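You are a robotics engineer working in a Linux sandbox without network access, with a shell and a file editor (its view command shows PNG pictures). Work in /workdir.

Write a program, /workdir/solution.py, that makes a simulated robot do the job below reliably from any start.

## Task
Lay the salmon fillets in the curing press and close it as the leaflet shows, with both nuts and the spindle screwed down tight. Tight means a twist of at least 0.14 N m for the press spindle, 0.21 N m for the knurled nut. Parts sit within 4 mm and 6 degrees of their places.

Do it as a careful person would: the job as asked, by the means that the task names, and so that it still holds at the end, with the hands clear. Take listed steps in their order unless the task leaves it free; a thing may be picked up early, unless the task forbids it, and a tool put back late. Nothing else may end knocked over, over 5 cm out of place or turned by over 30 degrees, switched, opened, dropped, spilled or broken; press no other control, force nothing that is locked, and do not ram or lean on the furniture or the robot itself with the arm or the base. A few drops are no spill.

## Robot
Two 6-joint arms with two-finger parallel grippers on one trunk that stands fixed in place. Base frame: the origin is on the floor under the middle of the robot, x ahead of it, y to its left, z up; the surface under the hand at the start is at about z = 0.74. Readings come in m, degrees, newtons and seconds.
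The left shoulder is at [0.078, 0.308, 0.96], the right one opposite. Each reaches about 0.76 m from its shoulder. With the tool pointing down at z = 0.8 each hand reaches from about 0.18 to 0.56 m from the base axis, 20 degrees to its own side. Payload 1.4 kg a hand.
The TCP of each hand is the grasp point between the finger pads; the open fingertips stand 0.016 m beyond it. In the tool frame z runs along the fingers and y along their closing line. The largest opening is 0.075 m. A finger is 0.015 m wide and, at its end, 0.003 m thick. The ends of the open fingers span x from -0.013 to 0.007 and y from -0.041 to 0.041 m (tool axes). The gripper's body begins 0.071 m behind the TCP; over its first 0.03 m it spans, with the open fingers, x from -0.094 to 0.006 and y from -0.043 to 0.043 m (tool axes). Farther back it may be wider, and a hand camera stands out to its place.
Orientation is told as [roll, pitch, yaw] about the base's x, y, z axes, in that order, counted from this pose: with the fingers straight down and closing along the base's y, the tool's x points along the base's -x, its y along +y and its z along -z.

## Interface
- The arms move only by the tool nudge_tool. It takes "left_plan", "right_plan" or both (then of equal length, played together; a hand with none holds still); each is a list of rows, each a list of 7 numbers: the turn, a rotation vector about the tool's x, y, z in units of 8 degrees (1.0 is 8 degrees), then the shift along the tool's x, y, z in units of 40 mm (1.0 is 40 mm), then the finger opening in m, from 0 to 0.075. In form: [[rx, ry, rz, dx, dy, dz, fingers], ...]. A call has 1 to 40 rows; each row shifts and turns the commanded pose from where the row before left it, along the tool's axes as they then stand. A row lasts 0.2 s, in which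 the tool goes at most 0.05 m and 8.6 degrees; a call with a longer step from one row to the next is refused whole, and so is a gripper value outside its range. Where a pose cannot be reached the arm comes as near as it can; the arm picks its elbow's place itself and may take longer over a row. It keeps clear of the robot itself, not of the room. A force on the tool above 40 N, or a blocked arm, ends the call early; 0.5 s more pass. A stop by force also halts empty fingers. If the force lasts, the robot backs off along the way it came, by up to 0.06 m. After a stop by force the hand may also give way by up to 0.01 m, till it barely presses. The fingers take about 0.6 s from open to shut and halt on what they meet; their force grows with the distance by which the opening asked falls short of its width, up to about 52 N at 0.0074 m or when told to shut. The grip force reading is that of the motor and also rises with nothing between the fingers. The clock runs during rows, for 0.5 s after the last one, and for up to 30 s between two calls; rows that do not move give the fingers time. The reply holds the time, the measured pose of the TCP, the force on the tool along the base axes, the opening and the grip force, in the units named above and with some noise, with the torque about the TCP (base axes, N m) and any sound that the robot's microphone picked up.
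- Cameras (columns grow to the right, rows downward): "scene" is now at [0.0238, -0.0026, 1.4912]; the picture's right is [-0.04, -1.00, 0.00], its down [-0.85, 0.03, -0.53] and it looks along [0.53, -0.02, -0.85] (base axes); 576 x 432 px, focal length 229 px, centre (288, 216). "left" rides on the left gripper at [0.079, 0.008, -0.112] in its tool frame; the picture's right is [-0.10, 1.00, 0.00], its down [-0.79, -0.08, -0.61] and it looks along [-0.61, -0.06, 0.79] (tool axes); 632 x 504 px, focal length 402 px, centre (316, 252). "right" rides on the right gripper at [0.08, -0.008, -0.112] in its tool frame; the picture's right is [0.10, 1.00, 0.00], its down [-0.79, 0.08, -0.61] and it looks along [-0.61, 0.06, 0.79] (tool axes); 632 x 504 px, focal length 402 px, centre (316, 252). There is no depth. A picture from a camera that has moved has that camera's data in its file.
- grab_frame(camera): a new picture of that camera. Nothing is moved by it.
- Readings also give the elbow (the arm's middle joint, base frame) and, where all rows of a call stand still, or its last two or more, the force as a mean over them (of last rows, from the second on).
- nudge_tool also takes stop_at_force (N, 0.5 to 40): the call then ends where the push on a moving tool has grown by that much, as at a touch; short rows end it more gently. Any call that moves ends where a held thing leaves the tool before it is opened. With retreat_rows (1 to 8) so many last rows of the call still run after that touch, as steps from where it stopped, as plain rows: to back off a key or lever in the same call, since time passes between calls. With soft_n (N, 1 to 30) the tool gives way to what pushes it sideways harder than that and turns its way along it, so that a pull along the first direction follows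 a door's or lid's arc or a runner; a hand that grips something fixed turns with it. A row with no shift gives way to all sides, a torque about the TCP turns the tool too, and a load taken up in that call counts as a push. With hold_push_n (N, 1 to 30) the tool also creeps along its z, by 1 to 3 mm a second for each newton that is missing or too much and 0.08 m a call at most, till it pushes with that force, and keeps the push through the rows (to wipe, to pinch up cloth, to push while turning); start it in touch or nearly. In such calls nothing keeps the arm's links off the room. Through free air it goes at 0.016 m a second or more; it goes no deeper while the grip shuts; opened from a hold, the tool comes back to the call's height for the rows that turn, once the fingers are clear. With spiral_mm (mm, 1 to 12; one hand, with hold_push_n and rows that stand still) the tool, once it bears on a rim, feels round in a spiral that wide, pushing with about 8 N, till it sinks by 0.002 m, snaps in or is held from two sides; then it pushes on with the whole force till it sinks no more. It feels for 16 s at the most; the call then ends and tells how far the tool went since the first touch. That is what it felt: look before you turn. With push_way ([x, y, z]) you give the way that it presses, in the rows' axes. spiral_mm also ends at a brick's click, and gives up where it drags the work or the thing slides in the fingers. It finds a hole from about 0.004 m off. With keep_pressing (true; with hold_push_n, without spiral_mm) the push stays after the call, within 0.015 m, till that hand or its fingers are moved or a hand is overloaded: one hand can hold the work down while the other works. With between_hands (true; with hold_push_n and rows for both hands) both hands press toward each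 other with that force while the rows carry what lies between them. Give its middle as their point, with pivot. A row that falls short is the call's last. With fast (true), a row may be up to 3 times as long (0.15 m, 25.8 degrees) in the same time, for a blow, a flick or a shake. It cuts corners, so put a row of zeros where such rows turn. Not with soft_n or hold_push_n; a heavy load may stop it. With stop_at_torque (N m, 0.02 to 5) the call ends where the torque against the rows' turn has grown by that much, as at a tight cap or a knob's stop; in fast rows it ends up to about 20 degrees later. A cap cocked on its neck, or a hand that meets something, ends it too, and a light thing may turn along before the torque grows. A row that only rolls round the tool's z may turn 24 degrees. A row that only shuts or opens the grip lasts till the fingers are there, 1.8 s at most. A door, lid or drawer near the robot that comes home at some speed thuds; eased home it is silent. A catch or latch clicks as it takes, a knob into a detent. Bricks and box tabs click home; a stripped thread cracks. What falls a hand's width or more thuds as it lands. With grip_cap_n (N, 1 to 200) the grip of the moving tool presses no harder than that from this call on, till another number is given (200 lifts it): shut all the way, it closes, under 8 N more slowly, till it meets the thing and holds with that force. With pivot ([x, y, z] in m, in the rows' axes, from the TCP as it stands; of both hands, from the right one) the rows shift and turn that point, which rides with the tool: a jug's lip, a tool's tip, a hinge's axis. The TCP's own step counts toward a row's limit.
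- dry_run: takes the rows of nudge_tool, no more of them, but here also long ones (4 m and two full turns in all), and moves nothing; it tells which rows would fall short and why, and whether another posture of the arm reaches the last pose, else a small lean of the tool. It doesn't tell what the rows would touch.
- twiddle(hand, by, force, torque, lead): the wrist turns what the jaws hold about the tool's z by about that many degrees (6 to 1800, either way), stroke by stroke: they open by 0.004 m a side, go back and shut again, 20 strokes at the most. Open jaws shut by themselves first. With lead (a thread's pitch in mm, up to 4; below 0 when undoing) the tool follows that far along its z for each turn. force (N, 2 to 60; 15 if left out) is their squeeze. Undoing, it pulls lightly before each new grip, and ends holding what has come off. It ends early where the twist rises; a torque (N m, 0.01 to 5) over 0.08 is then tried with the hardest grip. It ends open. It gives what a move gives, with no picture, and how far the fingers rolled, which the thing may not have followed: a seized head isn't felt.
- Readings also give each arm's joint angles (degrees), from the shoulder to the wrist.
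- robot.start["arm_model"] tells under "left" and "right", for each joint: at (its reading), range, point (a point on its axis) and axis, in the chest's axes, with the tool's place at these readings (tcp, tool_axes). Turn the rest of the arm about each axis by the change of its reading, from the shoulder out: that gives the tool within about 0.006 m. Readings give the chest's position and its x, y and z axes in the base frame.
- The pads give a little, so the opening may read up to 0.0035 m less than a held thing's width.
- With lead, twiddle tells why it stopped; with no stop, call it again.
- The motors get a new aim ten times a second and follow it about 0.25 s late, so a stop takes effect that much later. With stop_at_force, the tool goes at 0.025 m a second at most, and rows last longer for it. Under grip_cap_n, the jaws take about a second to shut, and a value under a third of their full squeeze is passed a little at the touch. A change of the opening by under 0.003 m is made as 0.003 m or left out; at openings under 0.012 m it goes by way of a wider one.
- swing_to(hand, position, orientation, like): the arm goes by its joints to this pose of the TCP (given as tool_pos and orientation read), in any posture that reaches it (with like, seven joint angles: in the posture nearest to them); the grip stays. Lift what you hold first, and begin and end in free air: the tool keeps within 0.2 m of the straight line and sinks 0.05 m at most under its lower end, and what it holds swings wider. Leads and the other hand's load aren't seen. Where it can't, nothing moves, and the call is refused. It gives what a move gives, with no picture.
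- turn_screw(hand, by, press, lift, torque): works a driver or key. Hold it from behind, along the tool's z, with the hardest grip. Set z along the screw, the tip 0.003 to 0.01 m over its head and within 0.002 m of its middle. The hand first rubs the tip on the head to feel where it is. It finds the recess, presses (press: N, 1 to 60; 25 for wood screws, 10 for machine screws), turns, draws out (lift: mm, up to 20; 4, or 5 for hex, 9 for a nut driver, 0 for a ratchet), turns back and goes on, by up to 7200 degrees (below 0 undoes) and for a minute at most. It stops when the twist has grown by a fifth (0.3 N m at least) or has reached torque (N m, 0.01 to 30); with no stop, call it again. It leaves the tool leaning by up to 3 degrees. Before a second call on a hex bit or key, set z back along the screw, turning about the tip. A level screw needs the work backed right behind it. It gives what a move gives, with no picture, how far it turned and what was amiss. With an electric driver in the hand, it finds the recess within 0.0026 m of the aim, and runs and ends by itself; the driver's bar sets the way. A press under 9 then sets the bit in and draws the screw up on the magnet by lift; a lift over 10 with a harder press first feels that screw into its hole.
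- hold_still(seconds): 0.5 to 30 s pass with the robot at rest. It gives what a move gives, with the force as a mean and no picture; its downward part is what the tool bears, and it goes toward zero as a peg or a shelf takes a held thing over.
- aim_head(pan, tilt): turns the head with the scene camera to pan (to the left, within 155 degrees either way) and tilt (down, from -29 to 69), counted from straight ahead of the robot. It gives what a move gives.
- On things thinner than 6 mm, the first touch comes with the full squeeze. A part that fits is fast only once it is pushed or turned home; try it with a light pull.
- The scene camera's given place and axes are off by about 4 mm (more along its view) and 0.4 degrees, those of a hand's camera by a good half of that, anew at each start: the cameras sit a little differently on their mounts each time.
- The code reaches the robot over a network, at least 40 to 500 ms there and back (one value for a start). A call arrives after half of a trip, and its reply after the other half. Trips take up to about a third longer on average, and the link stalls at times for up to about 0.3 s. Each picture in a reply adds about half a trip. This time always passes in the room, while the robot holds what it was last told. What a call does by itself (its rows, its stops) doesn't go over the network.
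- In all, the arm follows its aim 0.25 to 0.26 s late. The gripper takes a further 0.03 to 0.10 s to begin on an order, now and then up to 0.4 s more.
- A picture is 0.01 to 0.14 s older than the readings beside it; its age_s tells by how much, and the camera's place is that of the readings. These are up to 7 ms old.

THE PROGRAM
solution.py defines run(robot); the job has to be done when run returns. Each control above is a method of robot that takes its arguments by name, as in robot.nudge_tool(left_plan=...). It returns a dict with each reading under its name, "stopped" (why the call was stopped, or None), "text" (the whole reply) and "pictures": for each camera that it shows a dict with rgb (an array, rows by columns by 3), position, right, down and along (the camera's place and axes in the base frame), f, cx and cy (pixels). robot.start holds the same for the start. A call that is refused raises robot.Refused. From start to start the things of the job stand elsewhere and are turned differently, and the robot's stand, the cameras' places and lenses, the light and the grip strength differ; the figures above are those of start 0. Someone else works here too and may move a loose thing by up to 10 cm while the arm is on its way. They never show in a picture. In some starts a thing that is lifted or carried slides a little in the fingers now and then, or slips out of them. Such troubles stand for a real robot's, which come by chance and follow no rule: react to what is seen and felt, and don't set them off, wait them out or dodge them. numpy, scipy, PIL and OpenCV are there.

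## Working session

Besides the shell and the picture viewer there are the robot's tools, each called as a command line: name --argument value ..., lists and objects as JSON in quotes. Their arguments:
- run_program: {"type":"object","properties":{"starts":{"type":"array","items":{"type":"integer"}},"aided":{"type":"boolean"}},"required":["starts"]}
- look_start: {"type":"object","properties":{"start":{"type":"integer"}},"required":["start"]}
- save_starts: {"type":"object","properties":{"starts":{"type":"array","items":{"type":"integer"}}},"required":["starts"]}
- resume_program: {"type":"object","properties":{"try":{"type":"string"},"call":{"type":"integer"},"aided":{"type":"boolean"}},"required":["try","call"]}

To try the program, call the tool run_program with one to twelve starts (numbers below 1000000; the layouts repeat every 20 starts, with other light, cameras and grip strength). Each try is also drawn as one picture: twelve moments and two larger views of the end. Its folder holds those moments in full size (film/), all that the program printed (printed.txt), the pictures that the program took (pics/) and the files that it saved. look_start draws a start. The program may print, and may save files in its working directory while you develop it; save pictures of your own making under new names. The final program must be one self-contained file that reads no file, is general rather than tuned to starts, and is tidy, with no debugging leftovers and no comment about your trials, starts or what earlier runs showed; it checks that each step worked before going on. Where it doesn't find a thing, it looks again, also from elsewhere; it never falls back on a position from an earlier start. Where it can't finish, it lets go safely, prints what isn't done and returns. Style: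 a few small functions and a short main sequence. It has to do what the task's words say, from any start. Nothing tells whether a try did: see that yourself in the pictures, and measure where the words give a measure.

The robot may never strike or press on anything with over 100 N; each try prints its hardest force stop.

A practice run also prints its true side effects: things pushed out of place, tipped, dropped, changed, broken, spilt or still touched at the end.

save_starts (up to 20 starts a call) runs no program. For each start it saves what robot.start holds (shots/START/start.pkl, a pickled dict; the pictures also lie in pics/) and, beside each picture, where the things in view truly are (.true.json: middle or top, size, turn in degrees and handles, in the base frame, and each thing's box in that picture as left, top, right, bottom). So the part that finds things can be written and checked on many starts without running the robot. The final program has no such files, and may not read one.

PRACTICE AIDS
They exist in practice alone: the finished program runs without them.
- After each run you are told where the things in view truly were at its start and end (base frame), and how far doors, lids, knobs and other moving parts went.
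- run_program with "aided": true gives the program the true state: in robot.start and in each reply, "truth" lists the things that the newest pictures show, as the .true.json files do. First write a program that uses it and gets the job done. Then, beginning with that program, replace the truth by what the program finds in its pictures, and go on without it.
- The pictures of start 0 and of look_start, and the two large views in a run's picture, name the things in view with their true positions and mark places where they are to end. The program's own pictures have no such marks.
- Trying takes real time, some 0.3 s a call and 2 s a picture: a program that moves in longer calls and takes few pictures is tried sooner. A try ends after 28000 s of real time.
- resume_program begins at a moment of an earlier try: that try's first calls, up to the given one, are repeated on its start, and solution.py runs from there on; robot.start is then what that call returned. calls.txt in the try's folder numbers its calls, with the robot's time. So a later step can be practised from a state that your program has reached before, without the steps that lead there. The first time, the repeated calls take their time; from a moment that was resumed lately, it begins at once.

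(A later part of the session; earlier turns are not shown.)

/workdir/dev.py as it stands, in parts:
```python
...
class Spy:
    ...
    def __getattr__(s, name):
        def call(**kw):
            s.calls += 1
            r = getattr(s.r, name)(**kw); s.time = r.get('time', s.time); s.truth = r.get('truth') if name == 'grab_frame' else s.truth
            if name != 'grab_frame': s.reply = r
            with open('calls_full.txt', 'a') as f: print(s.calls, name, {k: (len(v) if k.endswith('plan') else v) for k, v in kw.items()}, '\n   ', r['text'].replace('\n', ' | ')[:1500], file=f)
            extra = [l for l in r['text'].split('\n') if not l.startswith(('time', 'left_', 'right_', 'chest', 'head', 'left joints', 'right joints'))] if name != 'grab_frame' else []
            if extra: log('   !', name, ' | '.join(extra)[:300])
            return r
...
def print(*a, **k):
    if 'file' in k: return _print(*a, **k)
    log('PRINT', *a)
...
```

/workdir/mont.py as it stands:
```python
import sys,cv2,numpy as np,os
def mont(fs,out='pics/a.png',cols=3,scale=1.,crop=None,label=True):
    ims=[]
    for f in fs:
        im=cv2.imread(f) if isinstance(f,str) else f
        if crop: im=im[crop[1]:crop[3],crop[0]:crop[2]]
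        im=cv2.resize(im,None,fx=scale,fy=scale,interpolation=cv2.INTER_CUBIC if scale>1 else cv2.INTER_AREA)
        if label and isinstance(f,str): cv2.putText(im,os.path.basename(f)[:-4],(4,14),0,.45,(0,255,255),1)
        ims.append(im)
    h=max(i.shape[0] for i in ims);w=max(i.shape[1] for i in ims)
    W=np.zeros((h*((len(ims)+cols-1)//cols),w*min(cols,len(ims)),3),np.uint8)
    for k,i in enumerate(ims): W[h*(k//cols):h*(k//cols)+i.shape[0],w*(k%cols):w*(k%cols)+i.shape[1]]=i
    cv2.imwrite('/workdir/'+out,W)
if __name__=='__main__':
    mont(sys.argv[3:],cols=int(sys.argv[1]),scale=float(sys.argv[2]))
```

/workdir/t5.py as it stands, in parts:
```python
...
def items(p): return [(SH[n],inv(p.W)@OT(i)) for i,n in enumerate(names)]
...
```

```bash
cd /workdir && sed -i "s/'left joints', 'right joints'))\]/'left joints', 'right joints', 'stops so far'))]/" dev.py; grep -v "stops so far" runs/016_start5/log.txt | sed -n '/SNAP 0 /,/SNAP 1 /p' | cut -c1-190 | grep -v " look " | head -40; echo; grep -v " look " runs/016_start9/log.txt | sed -n '/SNAP surv/,/SNAP 1 /p' | grep -v trim | cut -c1-190 | head -40; grep -v " look " runs/016_start0/log.txt | grep -v "stops so far"| sed -n '/NOT SEATED fillet/,$p' | cut -c1-200 | head -30
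```

```text
[123  190.6] SNAP 0 curing dish
[123  190.6] TAKE rack [508.6 385.4 740.3] left cost 2.0 tilt 30 skew 0 swing 0 open 54 at [84.2  0.  45. ]
[144  231.8] trim [ 0.9 -0.   0.3]1.1 -> [ 2.2 -0.5  0.1]2.7 6 calls
[149  239.3] PRINT drain rack: the left arm was stopped: stopped in row 3 (left hand): the force on the tool passed its limit at 42 N (the readings are from after the stop); the commanded po
[149  239.3] SPOT [434.2 366.  740. ] 10
[156  255.4] TAKE rack [429.8 369.9 741. ] left cost 1.8 tilt 30 skew 0 swing 0 open 54 at [84.2  0.  45. ]
[161  262.4] trim [-0.4 -1.2 -1. ]1.4 -> [0.1 0.7 0. ]0.8 1 calls
[176  284.8] trim [ 1.7 -0.5 -1.2]1.9 -> [-0.4  0.4  0.2]0.7 3 calls
[183  290.7] NOT SEATED rack [ 9.2 -2.5  9.2] turn -0.4 lean 4.7
[183  290.7] TAKE rack [485.9 130.3 775.8] left cost 1.8 tilt 30 skew 0 swing 0 open 54 at [84.2  0.  45. ]
[191  305.5] trim [-1.4  0.4  1.5]1.6 -> [1.2 0.2 0.6]1.4 4 calls
[205  322.8] trim [ 1.   1.1 -1.6]1.7 -> [-0.   0.7 -0.1]1.0 5 calls
[210  329.0] trim [ 1.9 -0.8  0.6]2.2 -> [ 0.1 -0.1  0.7]0.6 2 calls
[217  334.9] SEATED rack [ 0.6 -1.9  2.4] turn 0.0 lean 0.3
[218  336.8] SNAP 1 drain rack

[ 32   72.8] SNAP survey
[ 32   72.8] TAKE dish [364.7 337.2 739.7] left cost 0.2 tilt -0 skew 0 swing 0 open 24 at [ -0.  -57.8  24. ]
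[ 73  136.3] NOT SEATED dish [-5.4 -1.2  5.6] turn -0.6 lean 3.4
[ 73  136.3] TAKE dish [462.4  51.5 768.7] left cost 0.1 tilt -0 skew 0 swing 0 open 24 at [ -0.  -57.8  24. ]
[122  199.1] NOT SEATED dish [-5.2 -0.8  5.6] turn -1.0 lean 3.4
[122  199.1] TAKE dish [462.3  52.8 768.6] left cost 0.1 tilt -0 skew 0 swing 0 open 24 at [ -0.  -57.8  24. ]
[129  209.9] PRINT curing dish: the curing dish is not in the hand as it should be
[129  209.9] SPOT [379.5 416.3 740. ] 80
[136  228.9] TAKE dish [380.1 414.5 741.7] left cost 0.1 tilt -0 skew 0 swing 0 open 24 at [ -0.  -57.8  24. ]
[183  297.8] NOT SEATED dish [-2.3 -2.1  2.8] turn 0.6 lean 2.6
[183  297.8] TAKE dish [463.   56.7 765.9] left cost 0.1 tilt -0 skew 0 swing 0 open 24 at [ -0.  -57.8  24. ]
[225  354.5] NOT SEATED dish [-12.5  -1.8   5.5] turn -0.1 lean 3.5
[225  354.5] TAKE dish [462.2  47.9 768.6] left cost 0.1 tilt -0 skew 0 swing 0 open 24 at [ -0.  -57.8  24. ]
[256  396.8] SEATED dish [-1.7 -1.3  0.5] turn -0.5 lean 0.4
[257  398.9] SNAP 0 curing dish
[257  398.9] TAKE rack [508.2 332.7 740.6] left cost 2.0 tilt 30 skew 0 swing 0 open 54 at [84.2  0.  45. ]
[294  462.0] NOT SEATED rack [ 2.3 -0.1  3.1] turn -0.2 lean 0.6
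[294  462.0] TAKE rack [460.7  61.9 769.8] left cost 2.0 tilt 30 skew 0 swing 0 open 54 at [84.2  0.  45. ]
[329  512.4] SEATED rack [-1.3 -0.6  1.5] turn -0.0 lean 0.4
[330  515.3] SNAP 1 drain rack
[155  266.9] NOT SEATED fillet [-2.2  1.   3.1] turn 1.0 lean 1.3
[155  266.9] TAKE fillet [488.3  95.7 778.1] right cost 5.4 tilt 38 skew 0 swing 0 open 55 at [10. -0. 18.]
[162  279.2] trim [ 1.9 -1.9 -3.9]3.5 -> [-0.1 -1.  -0.6]1.1 3 calls
[177  300.6] trim [-0.4  1.8 -0.3]2.1 -> [1.4 3.4 3.5]4.5 6 calls
[184  306.5] NOT SEATED fillet [0.4 0.4 3. ] turn 0.5 lean 1.1
[184  306.5] TAKE fillet [485.6  96.4 778.1] right cost 5.1 tilt 45 skew 0 swing 0 open 55 at [10. -0. 18.]
[189  315.5] trim [-0.6 -0.2 -2.4]1.4 -> [-0.4 -0.8 -0.6]1.0 1 calls
[204  335.8] trim [-1.7  1.1  1.3]2.3 -> [0.9 2.  1.1]2.7 6 calls
[211  341.8] NOT SEATED fillet [-1.1  1.6  5.2] turn 2.8 lean 0.7
[211  341.8] TAKE fillet [487.   95.5 780.3] right cost 5.3 tilt 45 skew 0 swing 0 open 55 at [10. -0. 18.]
[216  350.5] trim [ 1.6  3.1 -1.1]3.7 -> [0.  0.6 0.7]0.9 1 calls
[223  360.0] trim [ 3.5 -4.   2.1]5.5 -> [-0.9  1.1  1.1]1.7 1 calls
[232  372.8] trim [ 0.6  0.7 -2.1]1.8 -> [-1.7  1.   0.2]2.4 6 calls
[236  377.9]    ! nudge_tool right hand out of reach, approached as far as the arm can: row 1 (row 1: the arm can't take that pose from this posture; short by 0.0 m and 3.0 degrees)
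[239  380.0] NOT SEATED fillet [19.4 11.2  1.6] turn -89.6 lean 0.0
[239  380.0] TAKE fillet [466.4  86.3 776.6] left cost 8.2 tilt 38 skew 0 swing 0 open 55 at [10. -0. 18.]
[248  405.6] PRINT salmon fillet: the left arm was stopped: stopped in row 6 (left hand): the arm was blocked (hand on something outside); the commanded pose is now the measured one
[248  405.6] NOT SEATED fillet [17.7 17.6  1.4] turn 90.0 lean 0.1
[248  405.6] TAKE fillet [467.9  79.8 776.4] left cost 6.0 tilt 20 skew 0 swing 0 open 55 at [10. -0. 18.]
[253  421.7] PRINT salmon fillet: the left arm was stopped: stopped in row 4 (left hand): the force on the tool passed its limit at 45 N (the readings are from after the stop); the commanded pose is n
[253  421.7] NOT SEATED fillet [18.6 21.6  1.3] turn -90.0 lean 0.1
[253  421.7] TAKE fillet [466.9  75.7 776.3] left cost 6.3 tilt 38 skew 0 swing 0 open 55 at [10. -0. 18.]
[263  439.4] trim [  4.7  21.9 -16.2]25.2 -> [ 0.6 -0.9  0.7]1.2 6 calls
[269  454.0] PRINT salmon fillet: the salmon fillet is not in the hand as it should be
[269  454.0] TAKE fillet [ 427.9 -274.3  747.8] right cost 3.7 tilt 45 skew 0 swing 0 open 70 at [10. -0. 18.]
[269  454.0] PRINT salmon fillet: the left arm has no clear way
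[269  454.0] Traceback (most recent call last):
  File "solution.py", line 1524, in run
    try: experiment(SPY)
         ~~~~~~~~~~^^^^^
```

```bash
cd /workdir && sed -n '/SNAP surv/,/\[122 /p' runs/016_start9/log.txt | cut -c1-150; grep -v "stops so far" runs/016_start5/log.txt | sed -n '/SNAP 0 /,/\[183 /p' | cut -c1-150
```

```text
[ 32   72.8] SNAP survey
[ 32   72.8] TAKE dish [364.7 337.2 739.7] left cost 0.2 tilt -0 skew 0 swing 0 open 24 at [ -0.  -57.8  24. ]
[ 35   79.9] look l 0.2s w25.0 dish 0.74 err[-1.  0. -0.] tilt 0/0 | low:
[ 37   82.7] look l 0.1s w25.0 dish 0.71 err[-1.  0. -0.] tilt 0/0 | low:
[ 38   84.8] trim [-0.5 -3.7 -1.5]3.9 -> [0.6 0.5 0.8]1.0 1 calls
[ 41   88.2] look l 0.2s w2.6 dish 0.90 err[-1. -1.  1.] tilt 1/1 inhand [-3.2 57.7 27.3] | low:
[ 44   99.3] look r 0.2s w74.9 dish 0.74 err[0. 5. 0.] tilt 2/2 inhand [ 0.1 57.4 28.2] | low:
[ 45   99.3] look l 0.4s w2.6 dish 0.80 err[0. 3. 0.] tilt 2/2 inhand [-1.5 57.5 28.1] | low: nut0.1
[ 46  102.2] trim [ 4.1 -0.4 -0.4]4.6 -> [-0.1 -0.7  0.7]1.7 1 calls
[ 48  104.2] look r 0.2s w74.9 dish 0.84 err[-0.  3.  0.] tilt 0/0 inhand [-0.4 57.2 28.7] | low:
[ 49  104.2] look l 0.2s w2.6 dish 0.67 err[0. 4. 0.] tilt 0/0 inhand [-0.  57.4 28.1] | low:
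[ 55  115.5] trim [-0.3 -0.6  0.9]1.1 -> [ 1.3 -1.9  0.2]2.5 6 calls
[ 57  117.2] look r 0.2s w74.9 dish 0.84 err[ 1.  7. -1.] tilt 1/2 inhand [ 1.5 57.4 27.8] | low:
[ 58  117.2] look l 0.2s w2.6 dish 0.69 err[ 0.  5. -0.] tilt 1/2 inhand [-0.3 57.9 27.5] | low:
[ 63  126.8] trim [-1.6  1.5 -2.8]3.4 -> [-0.8  0.1 -0.3]0.9 5 calls
[ 64  126.8] look r 0.2s w74.9 dish 0.86 err[ 0.  7. -2.] tilt 2/2 inhand [ 0.5 58.5 26.9] | low:
[ 65  126.8] look l 0.1s w2.6 dish 0.66 err[ 0.  6. -2.] tilt 2/2 inhand [-0.1 58.1 26.6] | low:
[ 66  129.4] trim [-1.5  0.7 -1.1]2.6 -> [-0.2  0.7 -0.1]1.0 1 calls
[ 68  131.3] look r 0.2s w74.9 dish 0.82 err[ 1.  7. -2.] tilt 2/3 inhand [-0.5 58.3 26.3] | low:
[ 69  131.3] look l 0.2s w2.6 dish 0.64 err[ 1.  5. -0.] tilt 2/3 inhand [-1.4 58.4 25.8] | low:
[ 72  136.3] look l 0.2s w10.8 dish 0.78 err[0. 0. 1.] tilt 3/3 | low:
[ 73  136.3] look r 0.2s w74.9 dish 0.73 err[0. 1. 1.] tilt 3/3 | low:
[ 73  136.3] NOT SEATED dish [-5.4 -1.2  5.6] turn -0.6 lean 3.4
[ 73  136.3] TAKE dish [462.4  51.5 768.7] left cost 0.1 tilt -0 skew 0 swing 0 open 24 at [ -0.  -57.8  24. ]
[ 75  139.1] look l 0.2s w24.7 dish 0.81 err[0. 0. 1.] tilt 3/3 | low:
[ 77  142.1] look l 0.2s w24.7 dish 0.61 err[0. 0. 0.] tilt 3/3 | low:
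[ 79  145.9] trim [1.1 0.8 0.5]1.4 -> [-0.1 -0.5  0.2]0.8 2 calls
[ 82  149.3] look l 0.4s w2.6 dish 0.40 err[0. 2. 2.] tilt 3/3 inhand [-3.8 57.7 27.4] | low: dish0.4 nut0.1
[ 84  151.7] look r 0.2s w74.9 dish 0.76 err[-1.  5.  2.] tilt 1/1 inhand [ 2.2 57.2 26.7] | low:
[ 85  151.7] look l 0.4s w2.6 dish 0.62 err[-0.  4.  2.] tilt 1/1 inhand [-0.2 57.6 27.6] | low: nut0.3
[ 87  154.9] look r 0.2s w74.9 dish 0.85 err[0. 6. 0.] tilt 1/0 inhand [ 1.8 57.1 28.4] | low:
[ 88  154.9] look l 0.2s w2.6 dish 0.51 err[-0.  6. -0.] tilt 1/0 inhand [ 1.9 57.  28.3] | low: dish0.5
[ 90  159.3] trim [-0.7 -3.1 -0. ]4.5 -> [-0.2  0.4  0.4]0.7 2 calls
[ 91  159.3] look r 0.2s w74.9 dish 0.83 err[1. 6. 1.] tilt 1/1 inhand [ 2.1 56.6 28.8] | low:
[ 92  159.3] look l 0.2s w2.6 dish 0.69 err[1. 4. 1.] tilt 0/1 inhand [ 0.2 57.4 28.9] | low:
[ 98  170.5] trim [0.  1.5 1.4]3.4 -> [ 0.2 -1.   0.3]1.5 6 calls
[ 99  170.5] look r 0.2s w74.9 dish 0.83 err[ 1.  7. -0.] tilt 1/0 inhand [ 1.5 57.1 28.9] | low:
[100  170.5] look l 0.2s w2.6 dish 0.74 err[1. 5. 0.] tilt 0/0 inhand [-0.5 57.7 27.9] | low:
[102  173.1] look r 0.2s w74.9 dish 0.86 err[ 0.  6. -1.] tilt 1/2 inhand [ 0.7 57.4 27.8] | low:
[103  173.1] look l 0.2s w2.6 dish 0.75 err[ 0.  5. -0.] tilt 1/2 inhand [-0.8 57.9 27.6] | low:
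[109  184.4] trim [-1.8  1.8 -2.8]3.3 -> [-0.9 -0.4 -0.7]1.3 6 calls
[110  184.4] look r 0.2s w74.9 dish 0.85 err[0. 8. 0.] tilt 1/3 inhand [ 0.5 58.  27.4] | low:
[111  184.4] look l 0.1s w2.6 dish 0.72 err[0. 6. 0.] tilt 2/3 inhand [-0.9 58.  27. ] | low:
[115  192.2] trim [-1.7  0.8 -1.1]3.0 -> [-0.2 -0.7  0.5]0.9 4 calls
[117  194.1] look r 0.2s w74.9 dish 0.83 err[ 2.  6. -1.] tilt 3/3 inhand [-1.4 58.6 25.9] | low:
[118  194.1] look l 0.1s w2.6 dish 0.84 err[ 2.  5. -0.] tilt 3/3 inhand [-2.2 58.9 25.7] | low:
[121  199.1] look l 0.2s w10.8 dish 0.83 err[0. 0. 0.] tilt 3/3 | low:
[122  199.1] look r 0.2s w74.9 dish 0.69 err[-0.  1.  1.] tilt 3/3 | low:
[123  190.6] SNAP 0 curing dish
[123  190.6] TAKE rack [508.6 385.4 740.3] left cost 2.0 tilt 30 skew 0 swing 0 open 54 at [84.2  0.  45. ]
[126  200.8] look l 0.2s w54.0 rack 0.96 err[2. 0. 1.] tilt 0/0 | low:
[128  203.5] look l 0.1s w54.0 rack 0.78 err[2. 0. 1.] tilt 0/0 | low:
[131  207.3] look l 0.3s w31.2 rack 0.79 err[1. 0. 2.] tilt 1/1 inhand [92.  -0.5  2.3] | low:
[134  218.5] look r 0.2s w75.0 rack 0.99 err[ 0. -1.  2.] tilt 1/1 inhand [91.9 -0.4  2.4] | low:
[135  218.5] look l 0.3s w31.2 rack 0.69 err[-0. -0.  1.] tilt 1/1 inhand [92.1 -0.6  2.6] | low:
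[137  221.2] look r 0.2s w75.0 rack 1.00 err[0. 0. 1.] tilt 0/0 inhand [92.  -0.9  3.1] | low:
[138  221.2] look l 0.3s w31.2 rack 0.74 err[0. 0. 1.] tilt 0/0 inhand [92.1 -0.6  2.7] | low: fillet0.5 lemon0.5
[144  231.8] trim [ 0.9 -0.   0.3]1.1 -> [ 2.2 -0.5  0.1]2.7 6 calls
[146  233.8] look r 0.2s w75.0 rack 0.84 err[-1.  2. -0.] tilt 2/2 inhand [91.6  1.3 -1.6] | low:
[147  233.8] look l 1.8s w31.4 rack 0.73 err[0. 1. 0.] tilt 3/3 inhand [92.2 -0.2 -1.1] | low: dish0.5 base0.2 fillet0.5
[149  239.3] PRINT drain rack: the left arm was stopped: stopped in row 3 (left hand): the force on the tool passed its limit at 42 N (the readings ar
[149  239.3] SPOT [434.2 366.  740. ] 10
[152  249.8] look l 0.2s w31.4 rack 0.31 err[ 4. -4. -6.] tilt 2/4 inhand [92.3 -0.3 -1. ] | low: rack0.3
[156  255.4] look l 0.2s w39.3 rack 0.76 err[ 2. -0.  2.] tilt 0/0 | low:
[156  255.4] TAKE rack [429.8 369.9 741. ] left cost 1.8 tilt 30 skew 0 swing 0 open 54 at [84.2  0.  45. ]
[158  257.6] look l 0.2s w54.3 rack 0.75 err[1. 0. 2.] tilt 0/0 | low:
[160  260.4] look l 0.2s w54.3 rack 0.73 err[1. 0. 2.] tilt 0/0 | low:
[161  262.4] trim [-0.4 -1.2 -1. ]1.4 -> [0.1 0.7 0. ]0.8 1 calls
[164  265.6] look l 0.4s w31.2 rack 0.72 err[2. 0. 2.] tilt 0/0 inhand [92.7 -0.8  3.4] | low:
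[166  273.3] look r 0.2s w75.0 rack 0.98 err[1. 1. 1.] tilt 1/1 inhand [92.7 -1.   4.6] | low:
[167  273.3] look l 0.4s w31.2 rack 0.69 err[-0.  0.  1.] tilt 1/1 inhand [92.8 -1.   4. ] | low: block0.5 cap0.4
[169  276.1] look r 0.2s w75.0 rack 0.99 err[ 0. -1.  1.] tilt 0/0 inhand [92.7 -0.6  4.4] | low:
[170  276.1] look l 0.5s w31.2 rack 0.76 err[ 0. -1.  1.] tilt 0/0 inhand [92.9 -1.   4. ] | low: dish0.5 block0.5 cap0.3
[172  279.1] look r 0.2s w75.0 rack 0.50 err[  2.  -1. -11.] tilt 0/8 inhand [92.9 -1.   4.1] | low: rack0.5
[173  279.1] look l 0.3s w31.2 rack 0.47 err[  1.  -2. -11.] tilt 0/8 inhand [92.9 -1.   4. ] | low: rack0.5
[176  284.8] trim [ 1.7 -0.5 -1.2]1.9 -> [-0.4  0.4  0.2]0.7 3 calls
[178  286.6] look r 0.2s w75.0 rack 0.55 err[  1.  -2. -14.] tilt 0/10 inhand [92.9 -1.   4. ] | low: rack0.5 collar0.5
[179  286.6] look l 0.3s w31.2 rack 0.44 err[  1.  -2. -14.] tilt 0/10 inhand [92.9 -1.   4. ] | low: rack0.4
[182  290.7] look l 1.7s w39.1 rack 0.55 err[  1.  -2. -13.] tilt 0/10 | low: rack0.5 fillet0.5
[183  290.7] look r 0.2s w75.0 rack 0.65 err[ 4.  5. -4.] tilt 5/10 | low:
```

```bash
cd /workdir && python3 -c "
from mont import mont
import cv2
r='runs/016_start9/'
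a=cv2.imread(r+'d0057.jpg'); b=cv2.imread(r+'d0058.jpg'); c=cv2.imread(r+'d0072.jpg'); d=cv2.imread(r+'d0073.jpg')
f=lambda i:cv2.resize(i[0:600,350:950],None,fx=1.4,fy=1.4)
g=lambda i:cv2.resize(i,None,fx=.83,fy=.83,interpolation=cv2.INTER_AREA)
mont([f(a),g(b),f(d),g(c)],cols=2)
"
```

```text
(no output)
```

View /workdir/pics/a.png

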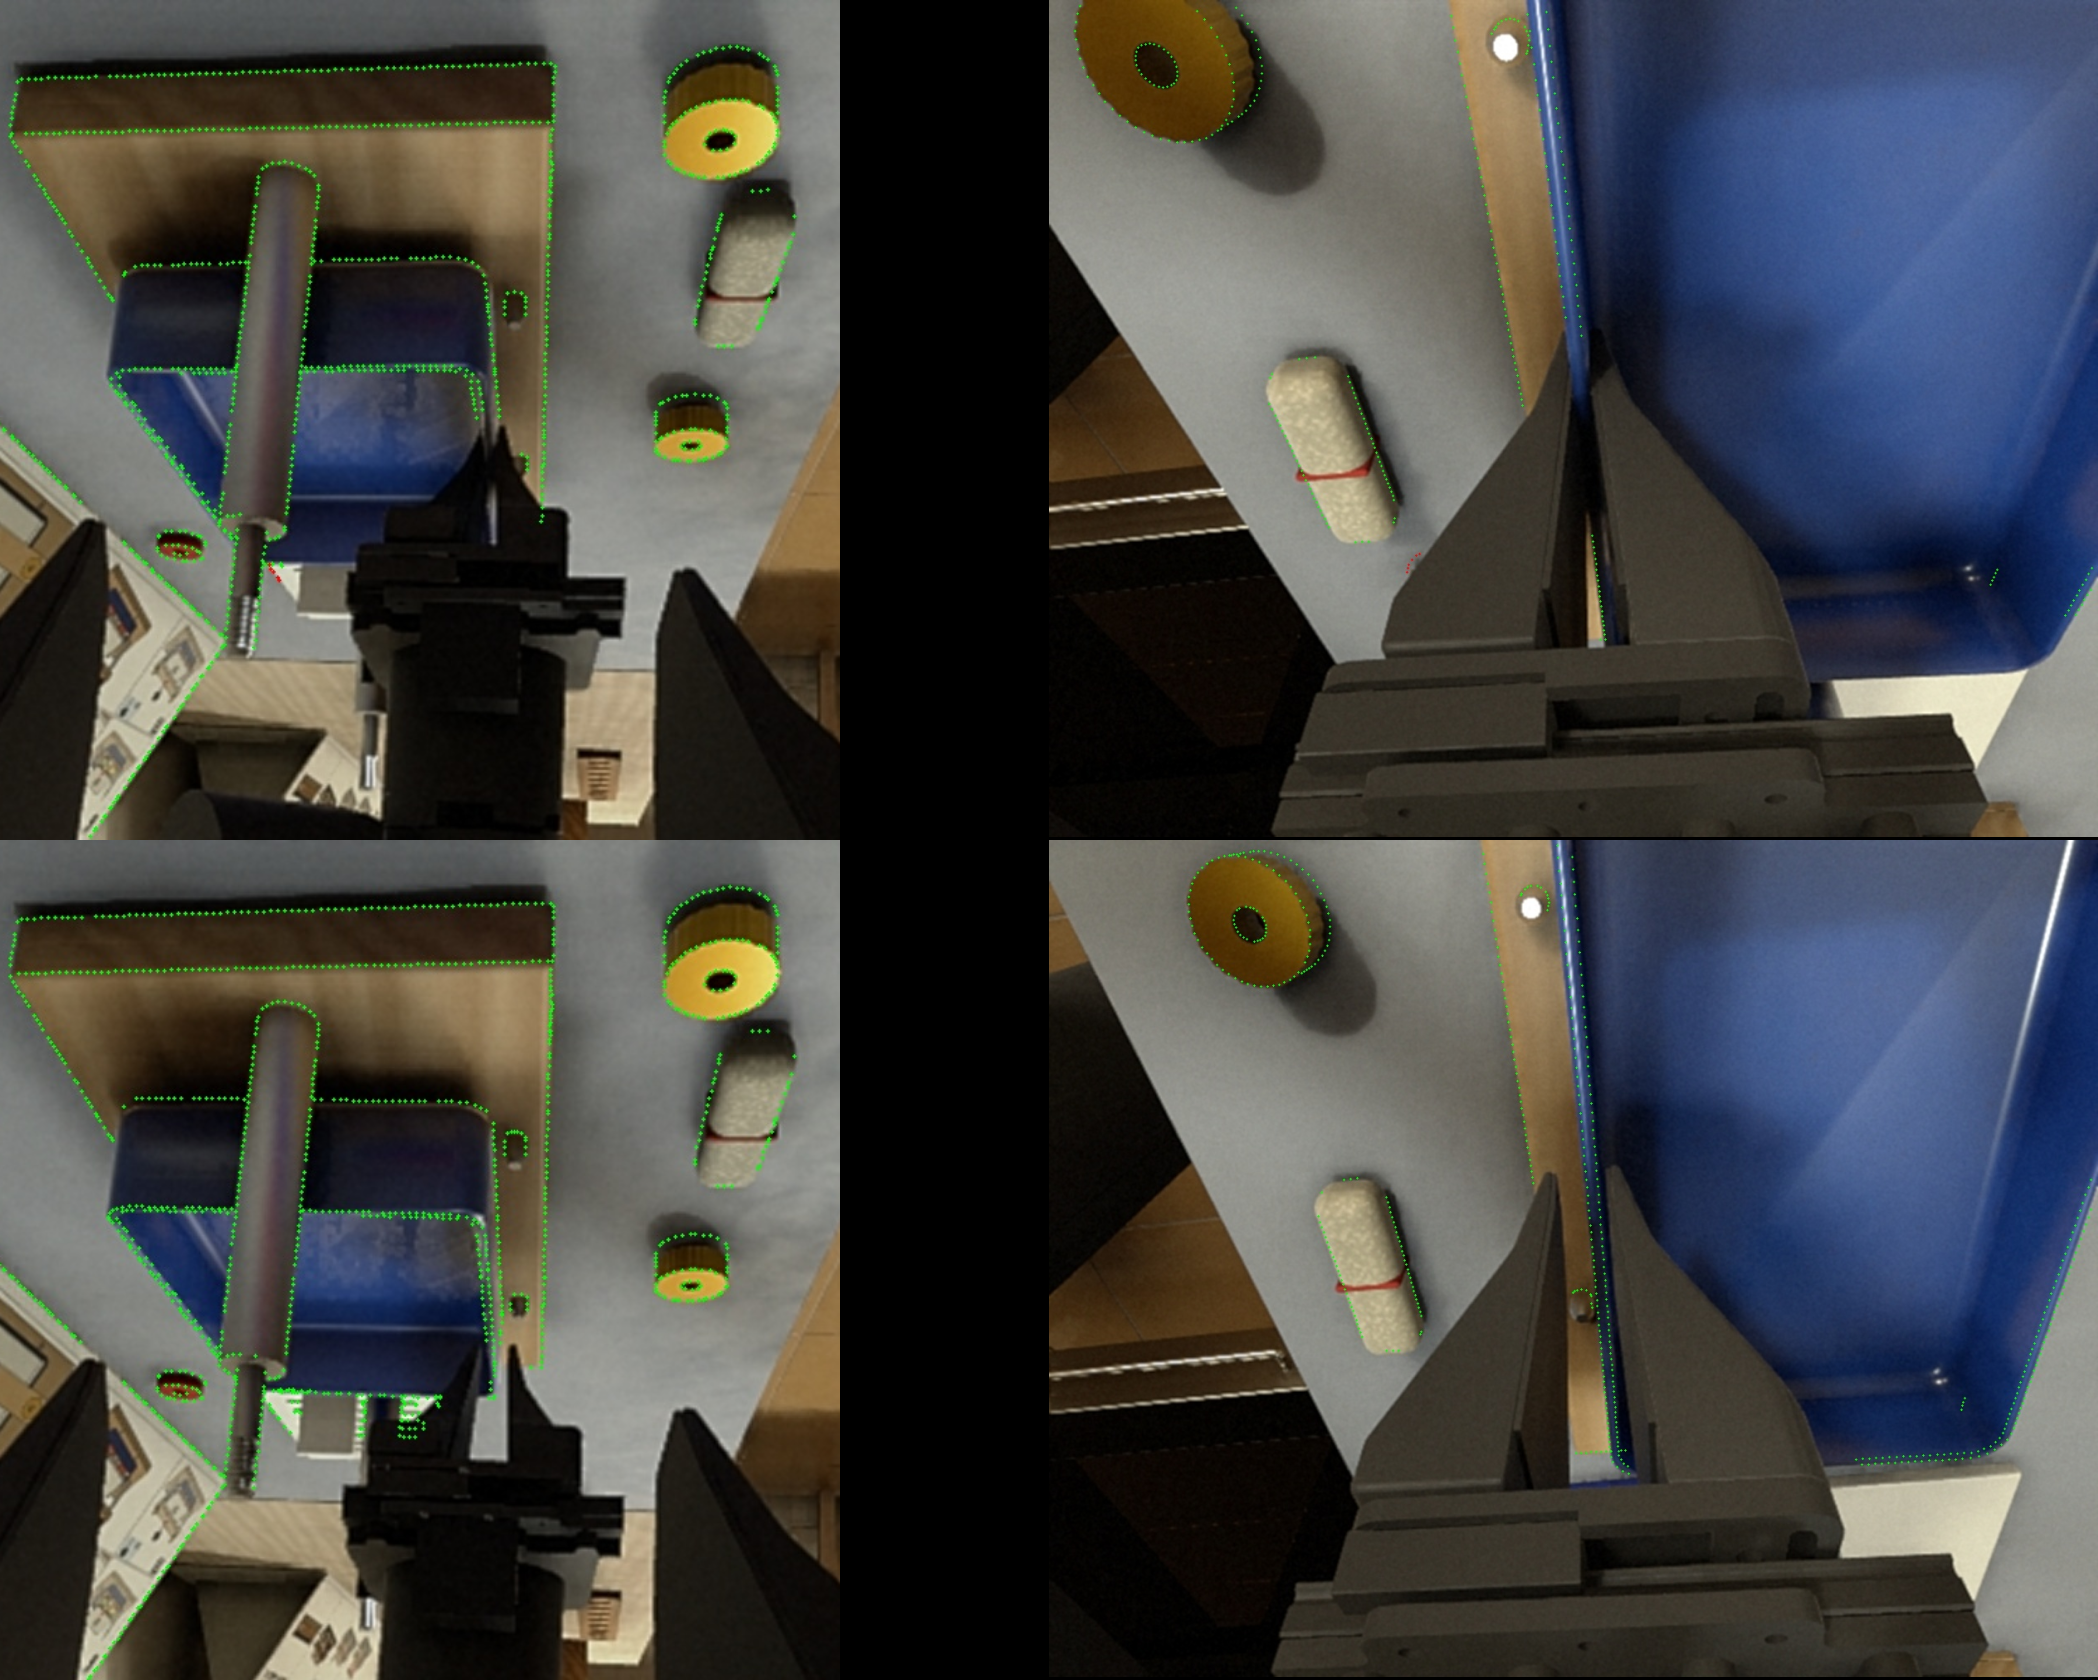

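```bash
cd /workdir && sed -n '/\[211 /,/\[239 /p' runs/016_start0/log.txt | cut -c1-140; python3 -c "
from mont import mont
import cv2
r='runs/016_start0/'
g=lambda n:cv2.resize(cv2.imread(r+'d%04d.jpg'%n),None,fx=.55,fy=.55,interpolation=cv2.INTER_AREA)
f=lambda n:cv2.resize(cv2.imread(r+'d%04d.jpg'%n)[0:554,300:995],None,fx=1,fy=1)
mont([g(129),g(133),g(151),f(150),g(238),f(239)],cols=3)
"
```

```text
[211  341.8] look l 0.2s w75.0 fillet 0.73 err[-3. -1.  5.] tilt 1/0 | low: sachet0.1
[211  341.8] NOT SEATED fillet [-1.1  1.6  5.2] turn 2.8 lean 0.7
[211  341.8] TAKE fillet [487.   95.5 780.3] right cost 5.3 tilt 45 skew 0 swing 0 open 55 at [10. -0. 18.]
[213  345.5] look r 0.2s w54.3 fillet 0.91 err[-4. -0.  5.] tilt 1/0 | low: dish0.5 base0.3 collar0.5 spindl0.5 sachet0.3
[215  348.4] look r 0.2s w54.3 fillet 0.92 err[-5. -0.  4.] tilt 1/0 | low: sachet0.4
[216  350.5] trim [ 1.6  3.1 -1.1]3.7 -> [0.  0.6 0.7]0.9 1 calls
[219  354.2] look r 0.2s w46.3 fillet 0.79 err[-9. -0. -1.] tilt 12/1 inhand [17.7 -0.  29.4] | low: base0.3 sachet0.3
[221  357.5] look l 0.2s w75.0 fillet 0.58 err[-10.   1.  -5.] tilt 1/10 inhand [20.1  0.  28.5] | low:
[222  357.5] look r 0.2s w46.3 fillet 0.52 err[-10.   1.  -5.] tilt 1/11 inhand [20.5  0.  28.3] | low: fillet0.5 sachet0.3
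[223  360.0] trim [ 3.5 -4.   2.1]5.5 -> [-0.9  1.1  1.1]1.7 1 calls
[225  361.9] look l 0.2s w75.0 fillet 0.50 err[-10.   1.  -6.] tilt 0/15 inhand [20.5  0.  28.3] | low: fillet0.5
[226  361.9] look r 0.2s w46.3 fillet 0.60 err[-10.   0.  -7.] tilt 0/15 inhand [21.3 -0.2 28.3] | low: sachet0.4
[232  372.8] trim [ 0.6  0.7 -2.1]1.8 -> [-1.7  1.   0.2]2.4 6 calls
[234  374.9] look l 0.2s w75.0 fillet 0.65 err[-10.  -2. -10.] tilt 0/15 inhand [22.1 -0.7 27.5] | low:
[235  374.9] look r 0.5s w46.3 fillet 0.79 err[-10.  -2. -10.] tilt 3/15 inhand [23.5 -1.1 27.6] | low: rack0.5
[236  377.9]    ! nudge_tool right hand out of reach, approached as far as the arm can: row 1 (row 1: the arm can't take that pose from this
[238  380.0] look r 0.6s w54.3 fillet 0.60 err[-10.   5.  -9.] tilt 1/15 | low: rack0.3 base0.2 beam0.3 cucumb0.4 plate0.3
[239  380.0] look l 0.6s w75.0 fillet 1.00 err[-29.  -7. -10.] tilt 0/15 | low: sachet0.3
```

View /workdir/pics/a.png

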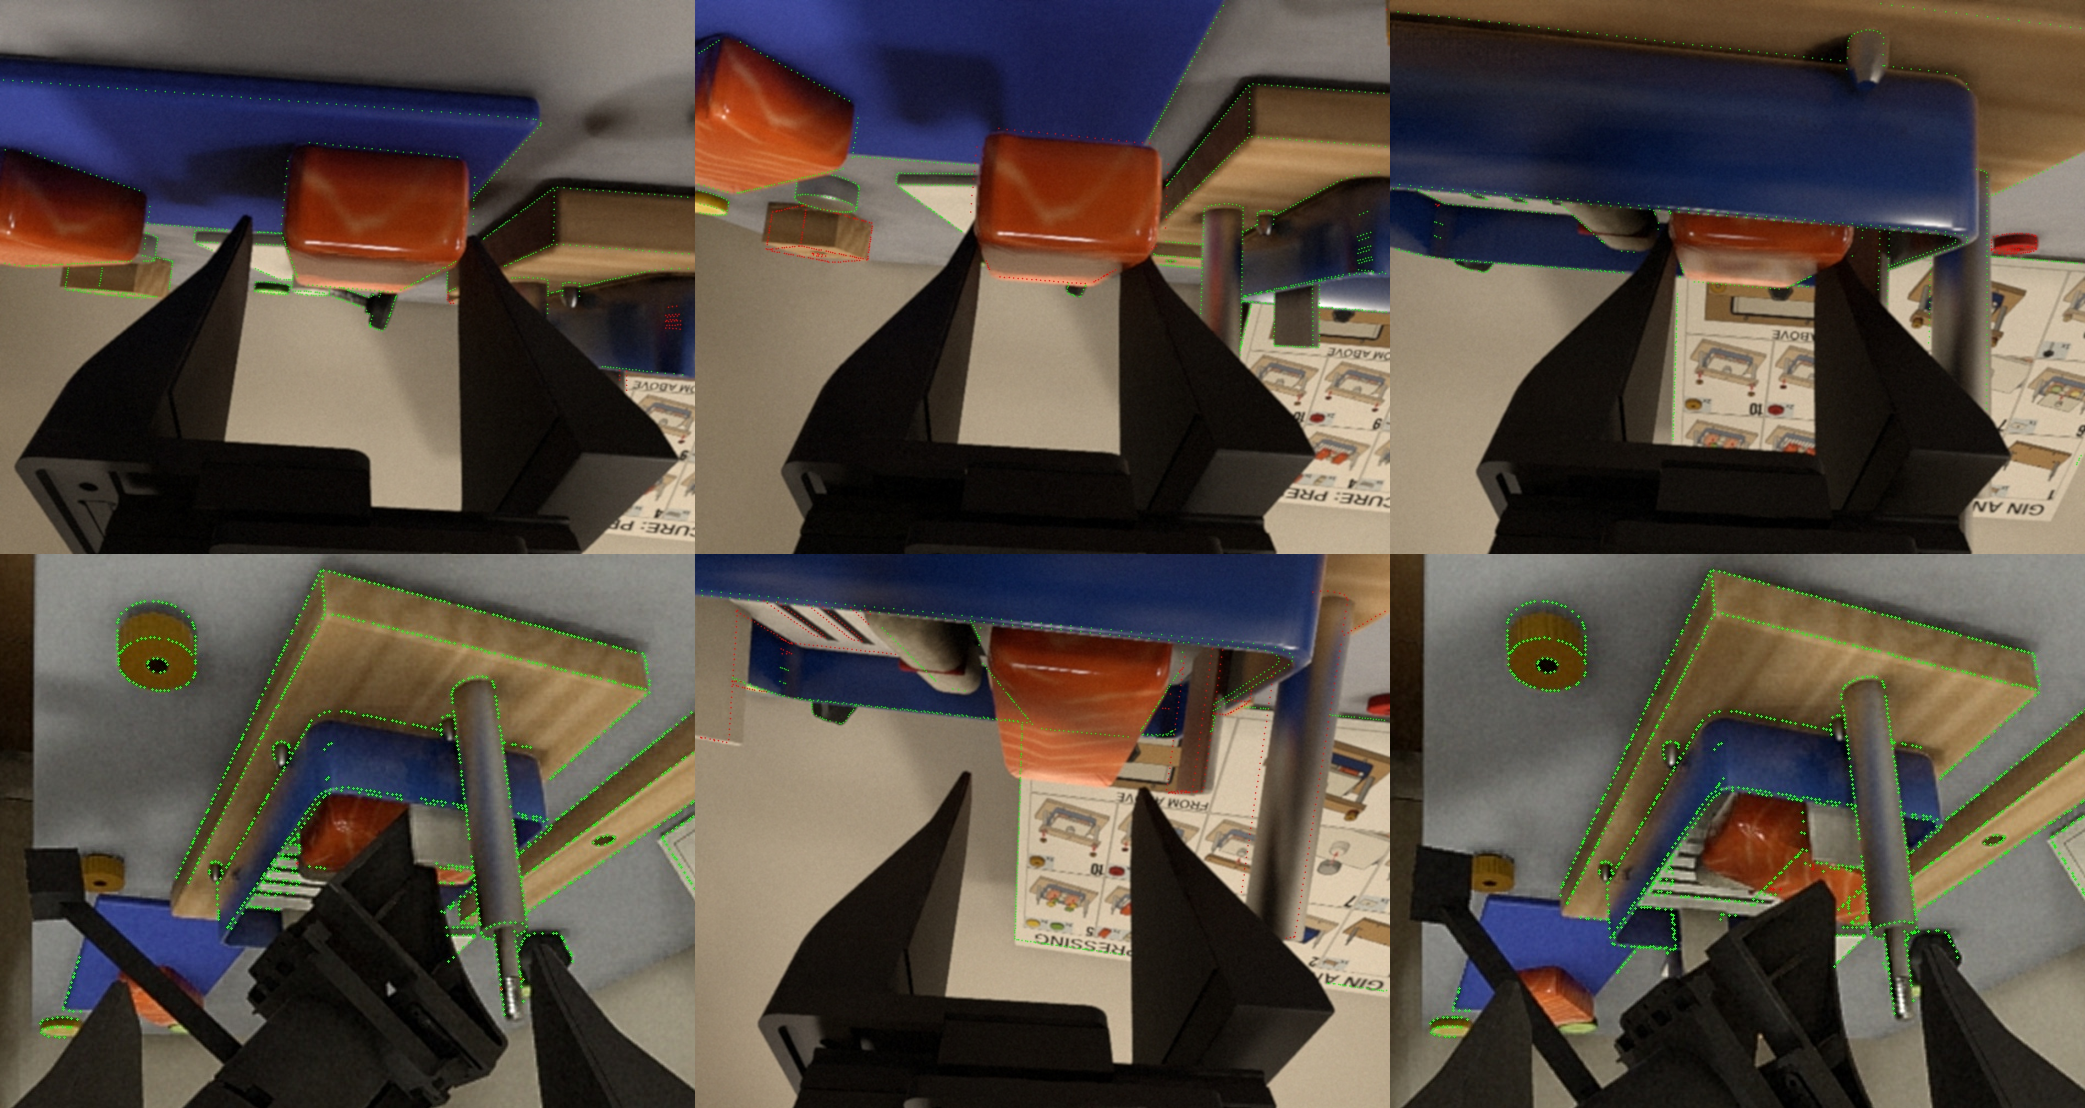

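```bash
cd /workdir && python3 - <<'E'
import json,glob,collections
D=collections.defaultdict(collections.Counter)
for f in glob.glob('shots/*/pics/*.true.json'):
    for t in json.load(open(f))['things']:
        D[t['name']][tuple(round(x*1000) for x in t['size'])]+=1
for k,v in D.items(): print(k,dict(v))
E
ls runs/016_start0/pics | sed -n '1,6p;60,70p'; python3 -c "
from mont import mont
import cv2,glob
r='runs/005_start3/'
ims=[cv2.imread(glob.glob(r+'v0%d*'%n)[0]) for n in (19,20,21,27)]
mont([cv2.rotate(i[0:330,100:560],cv2.ROTATE_180) for i in ims],cols=2,scale=2)
"
```

```text
press base {(280, 150, 164): 60}
curing dish {(184, 118, 36): 60}
drain rack {(172, 106, 58): 60}
salmon fillet {(49, 96, 26): 120}
lemon slice {(42, 41, 10): 117}
cucumber slice {(42, 41, 10): 114}
juniper sachet {(22, 70, 18): 60}
press plate {(156, 104, 26): 60}
thrust cap {(37, 37, 16): 51}
press beam {(272, 38, 20): 60}
collar {(28, 28, 9): 111}
press spindle {(48, 47, 75): 57}
knurled nut {(30, 30, 16): 30}
000_left.json
000_left.png
000_right.json
000_right.png
000_scene.json
000_scene.png
070_left.png
071_right.json
071_right.png
077_left.json
077_left.png
079_left.json
079_left.png
083_left.json
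083_left.png
087_right.json
087_right.png
```

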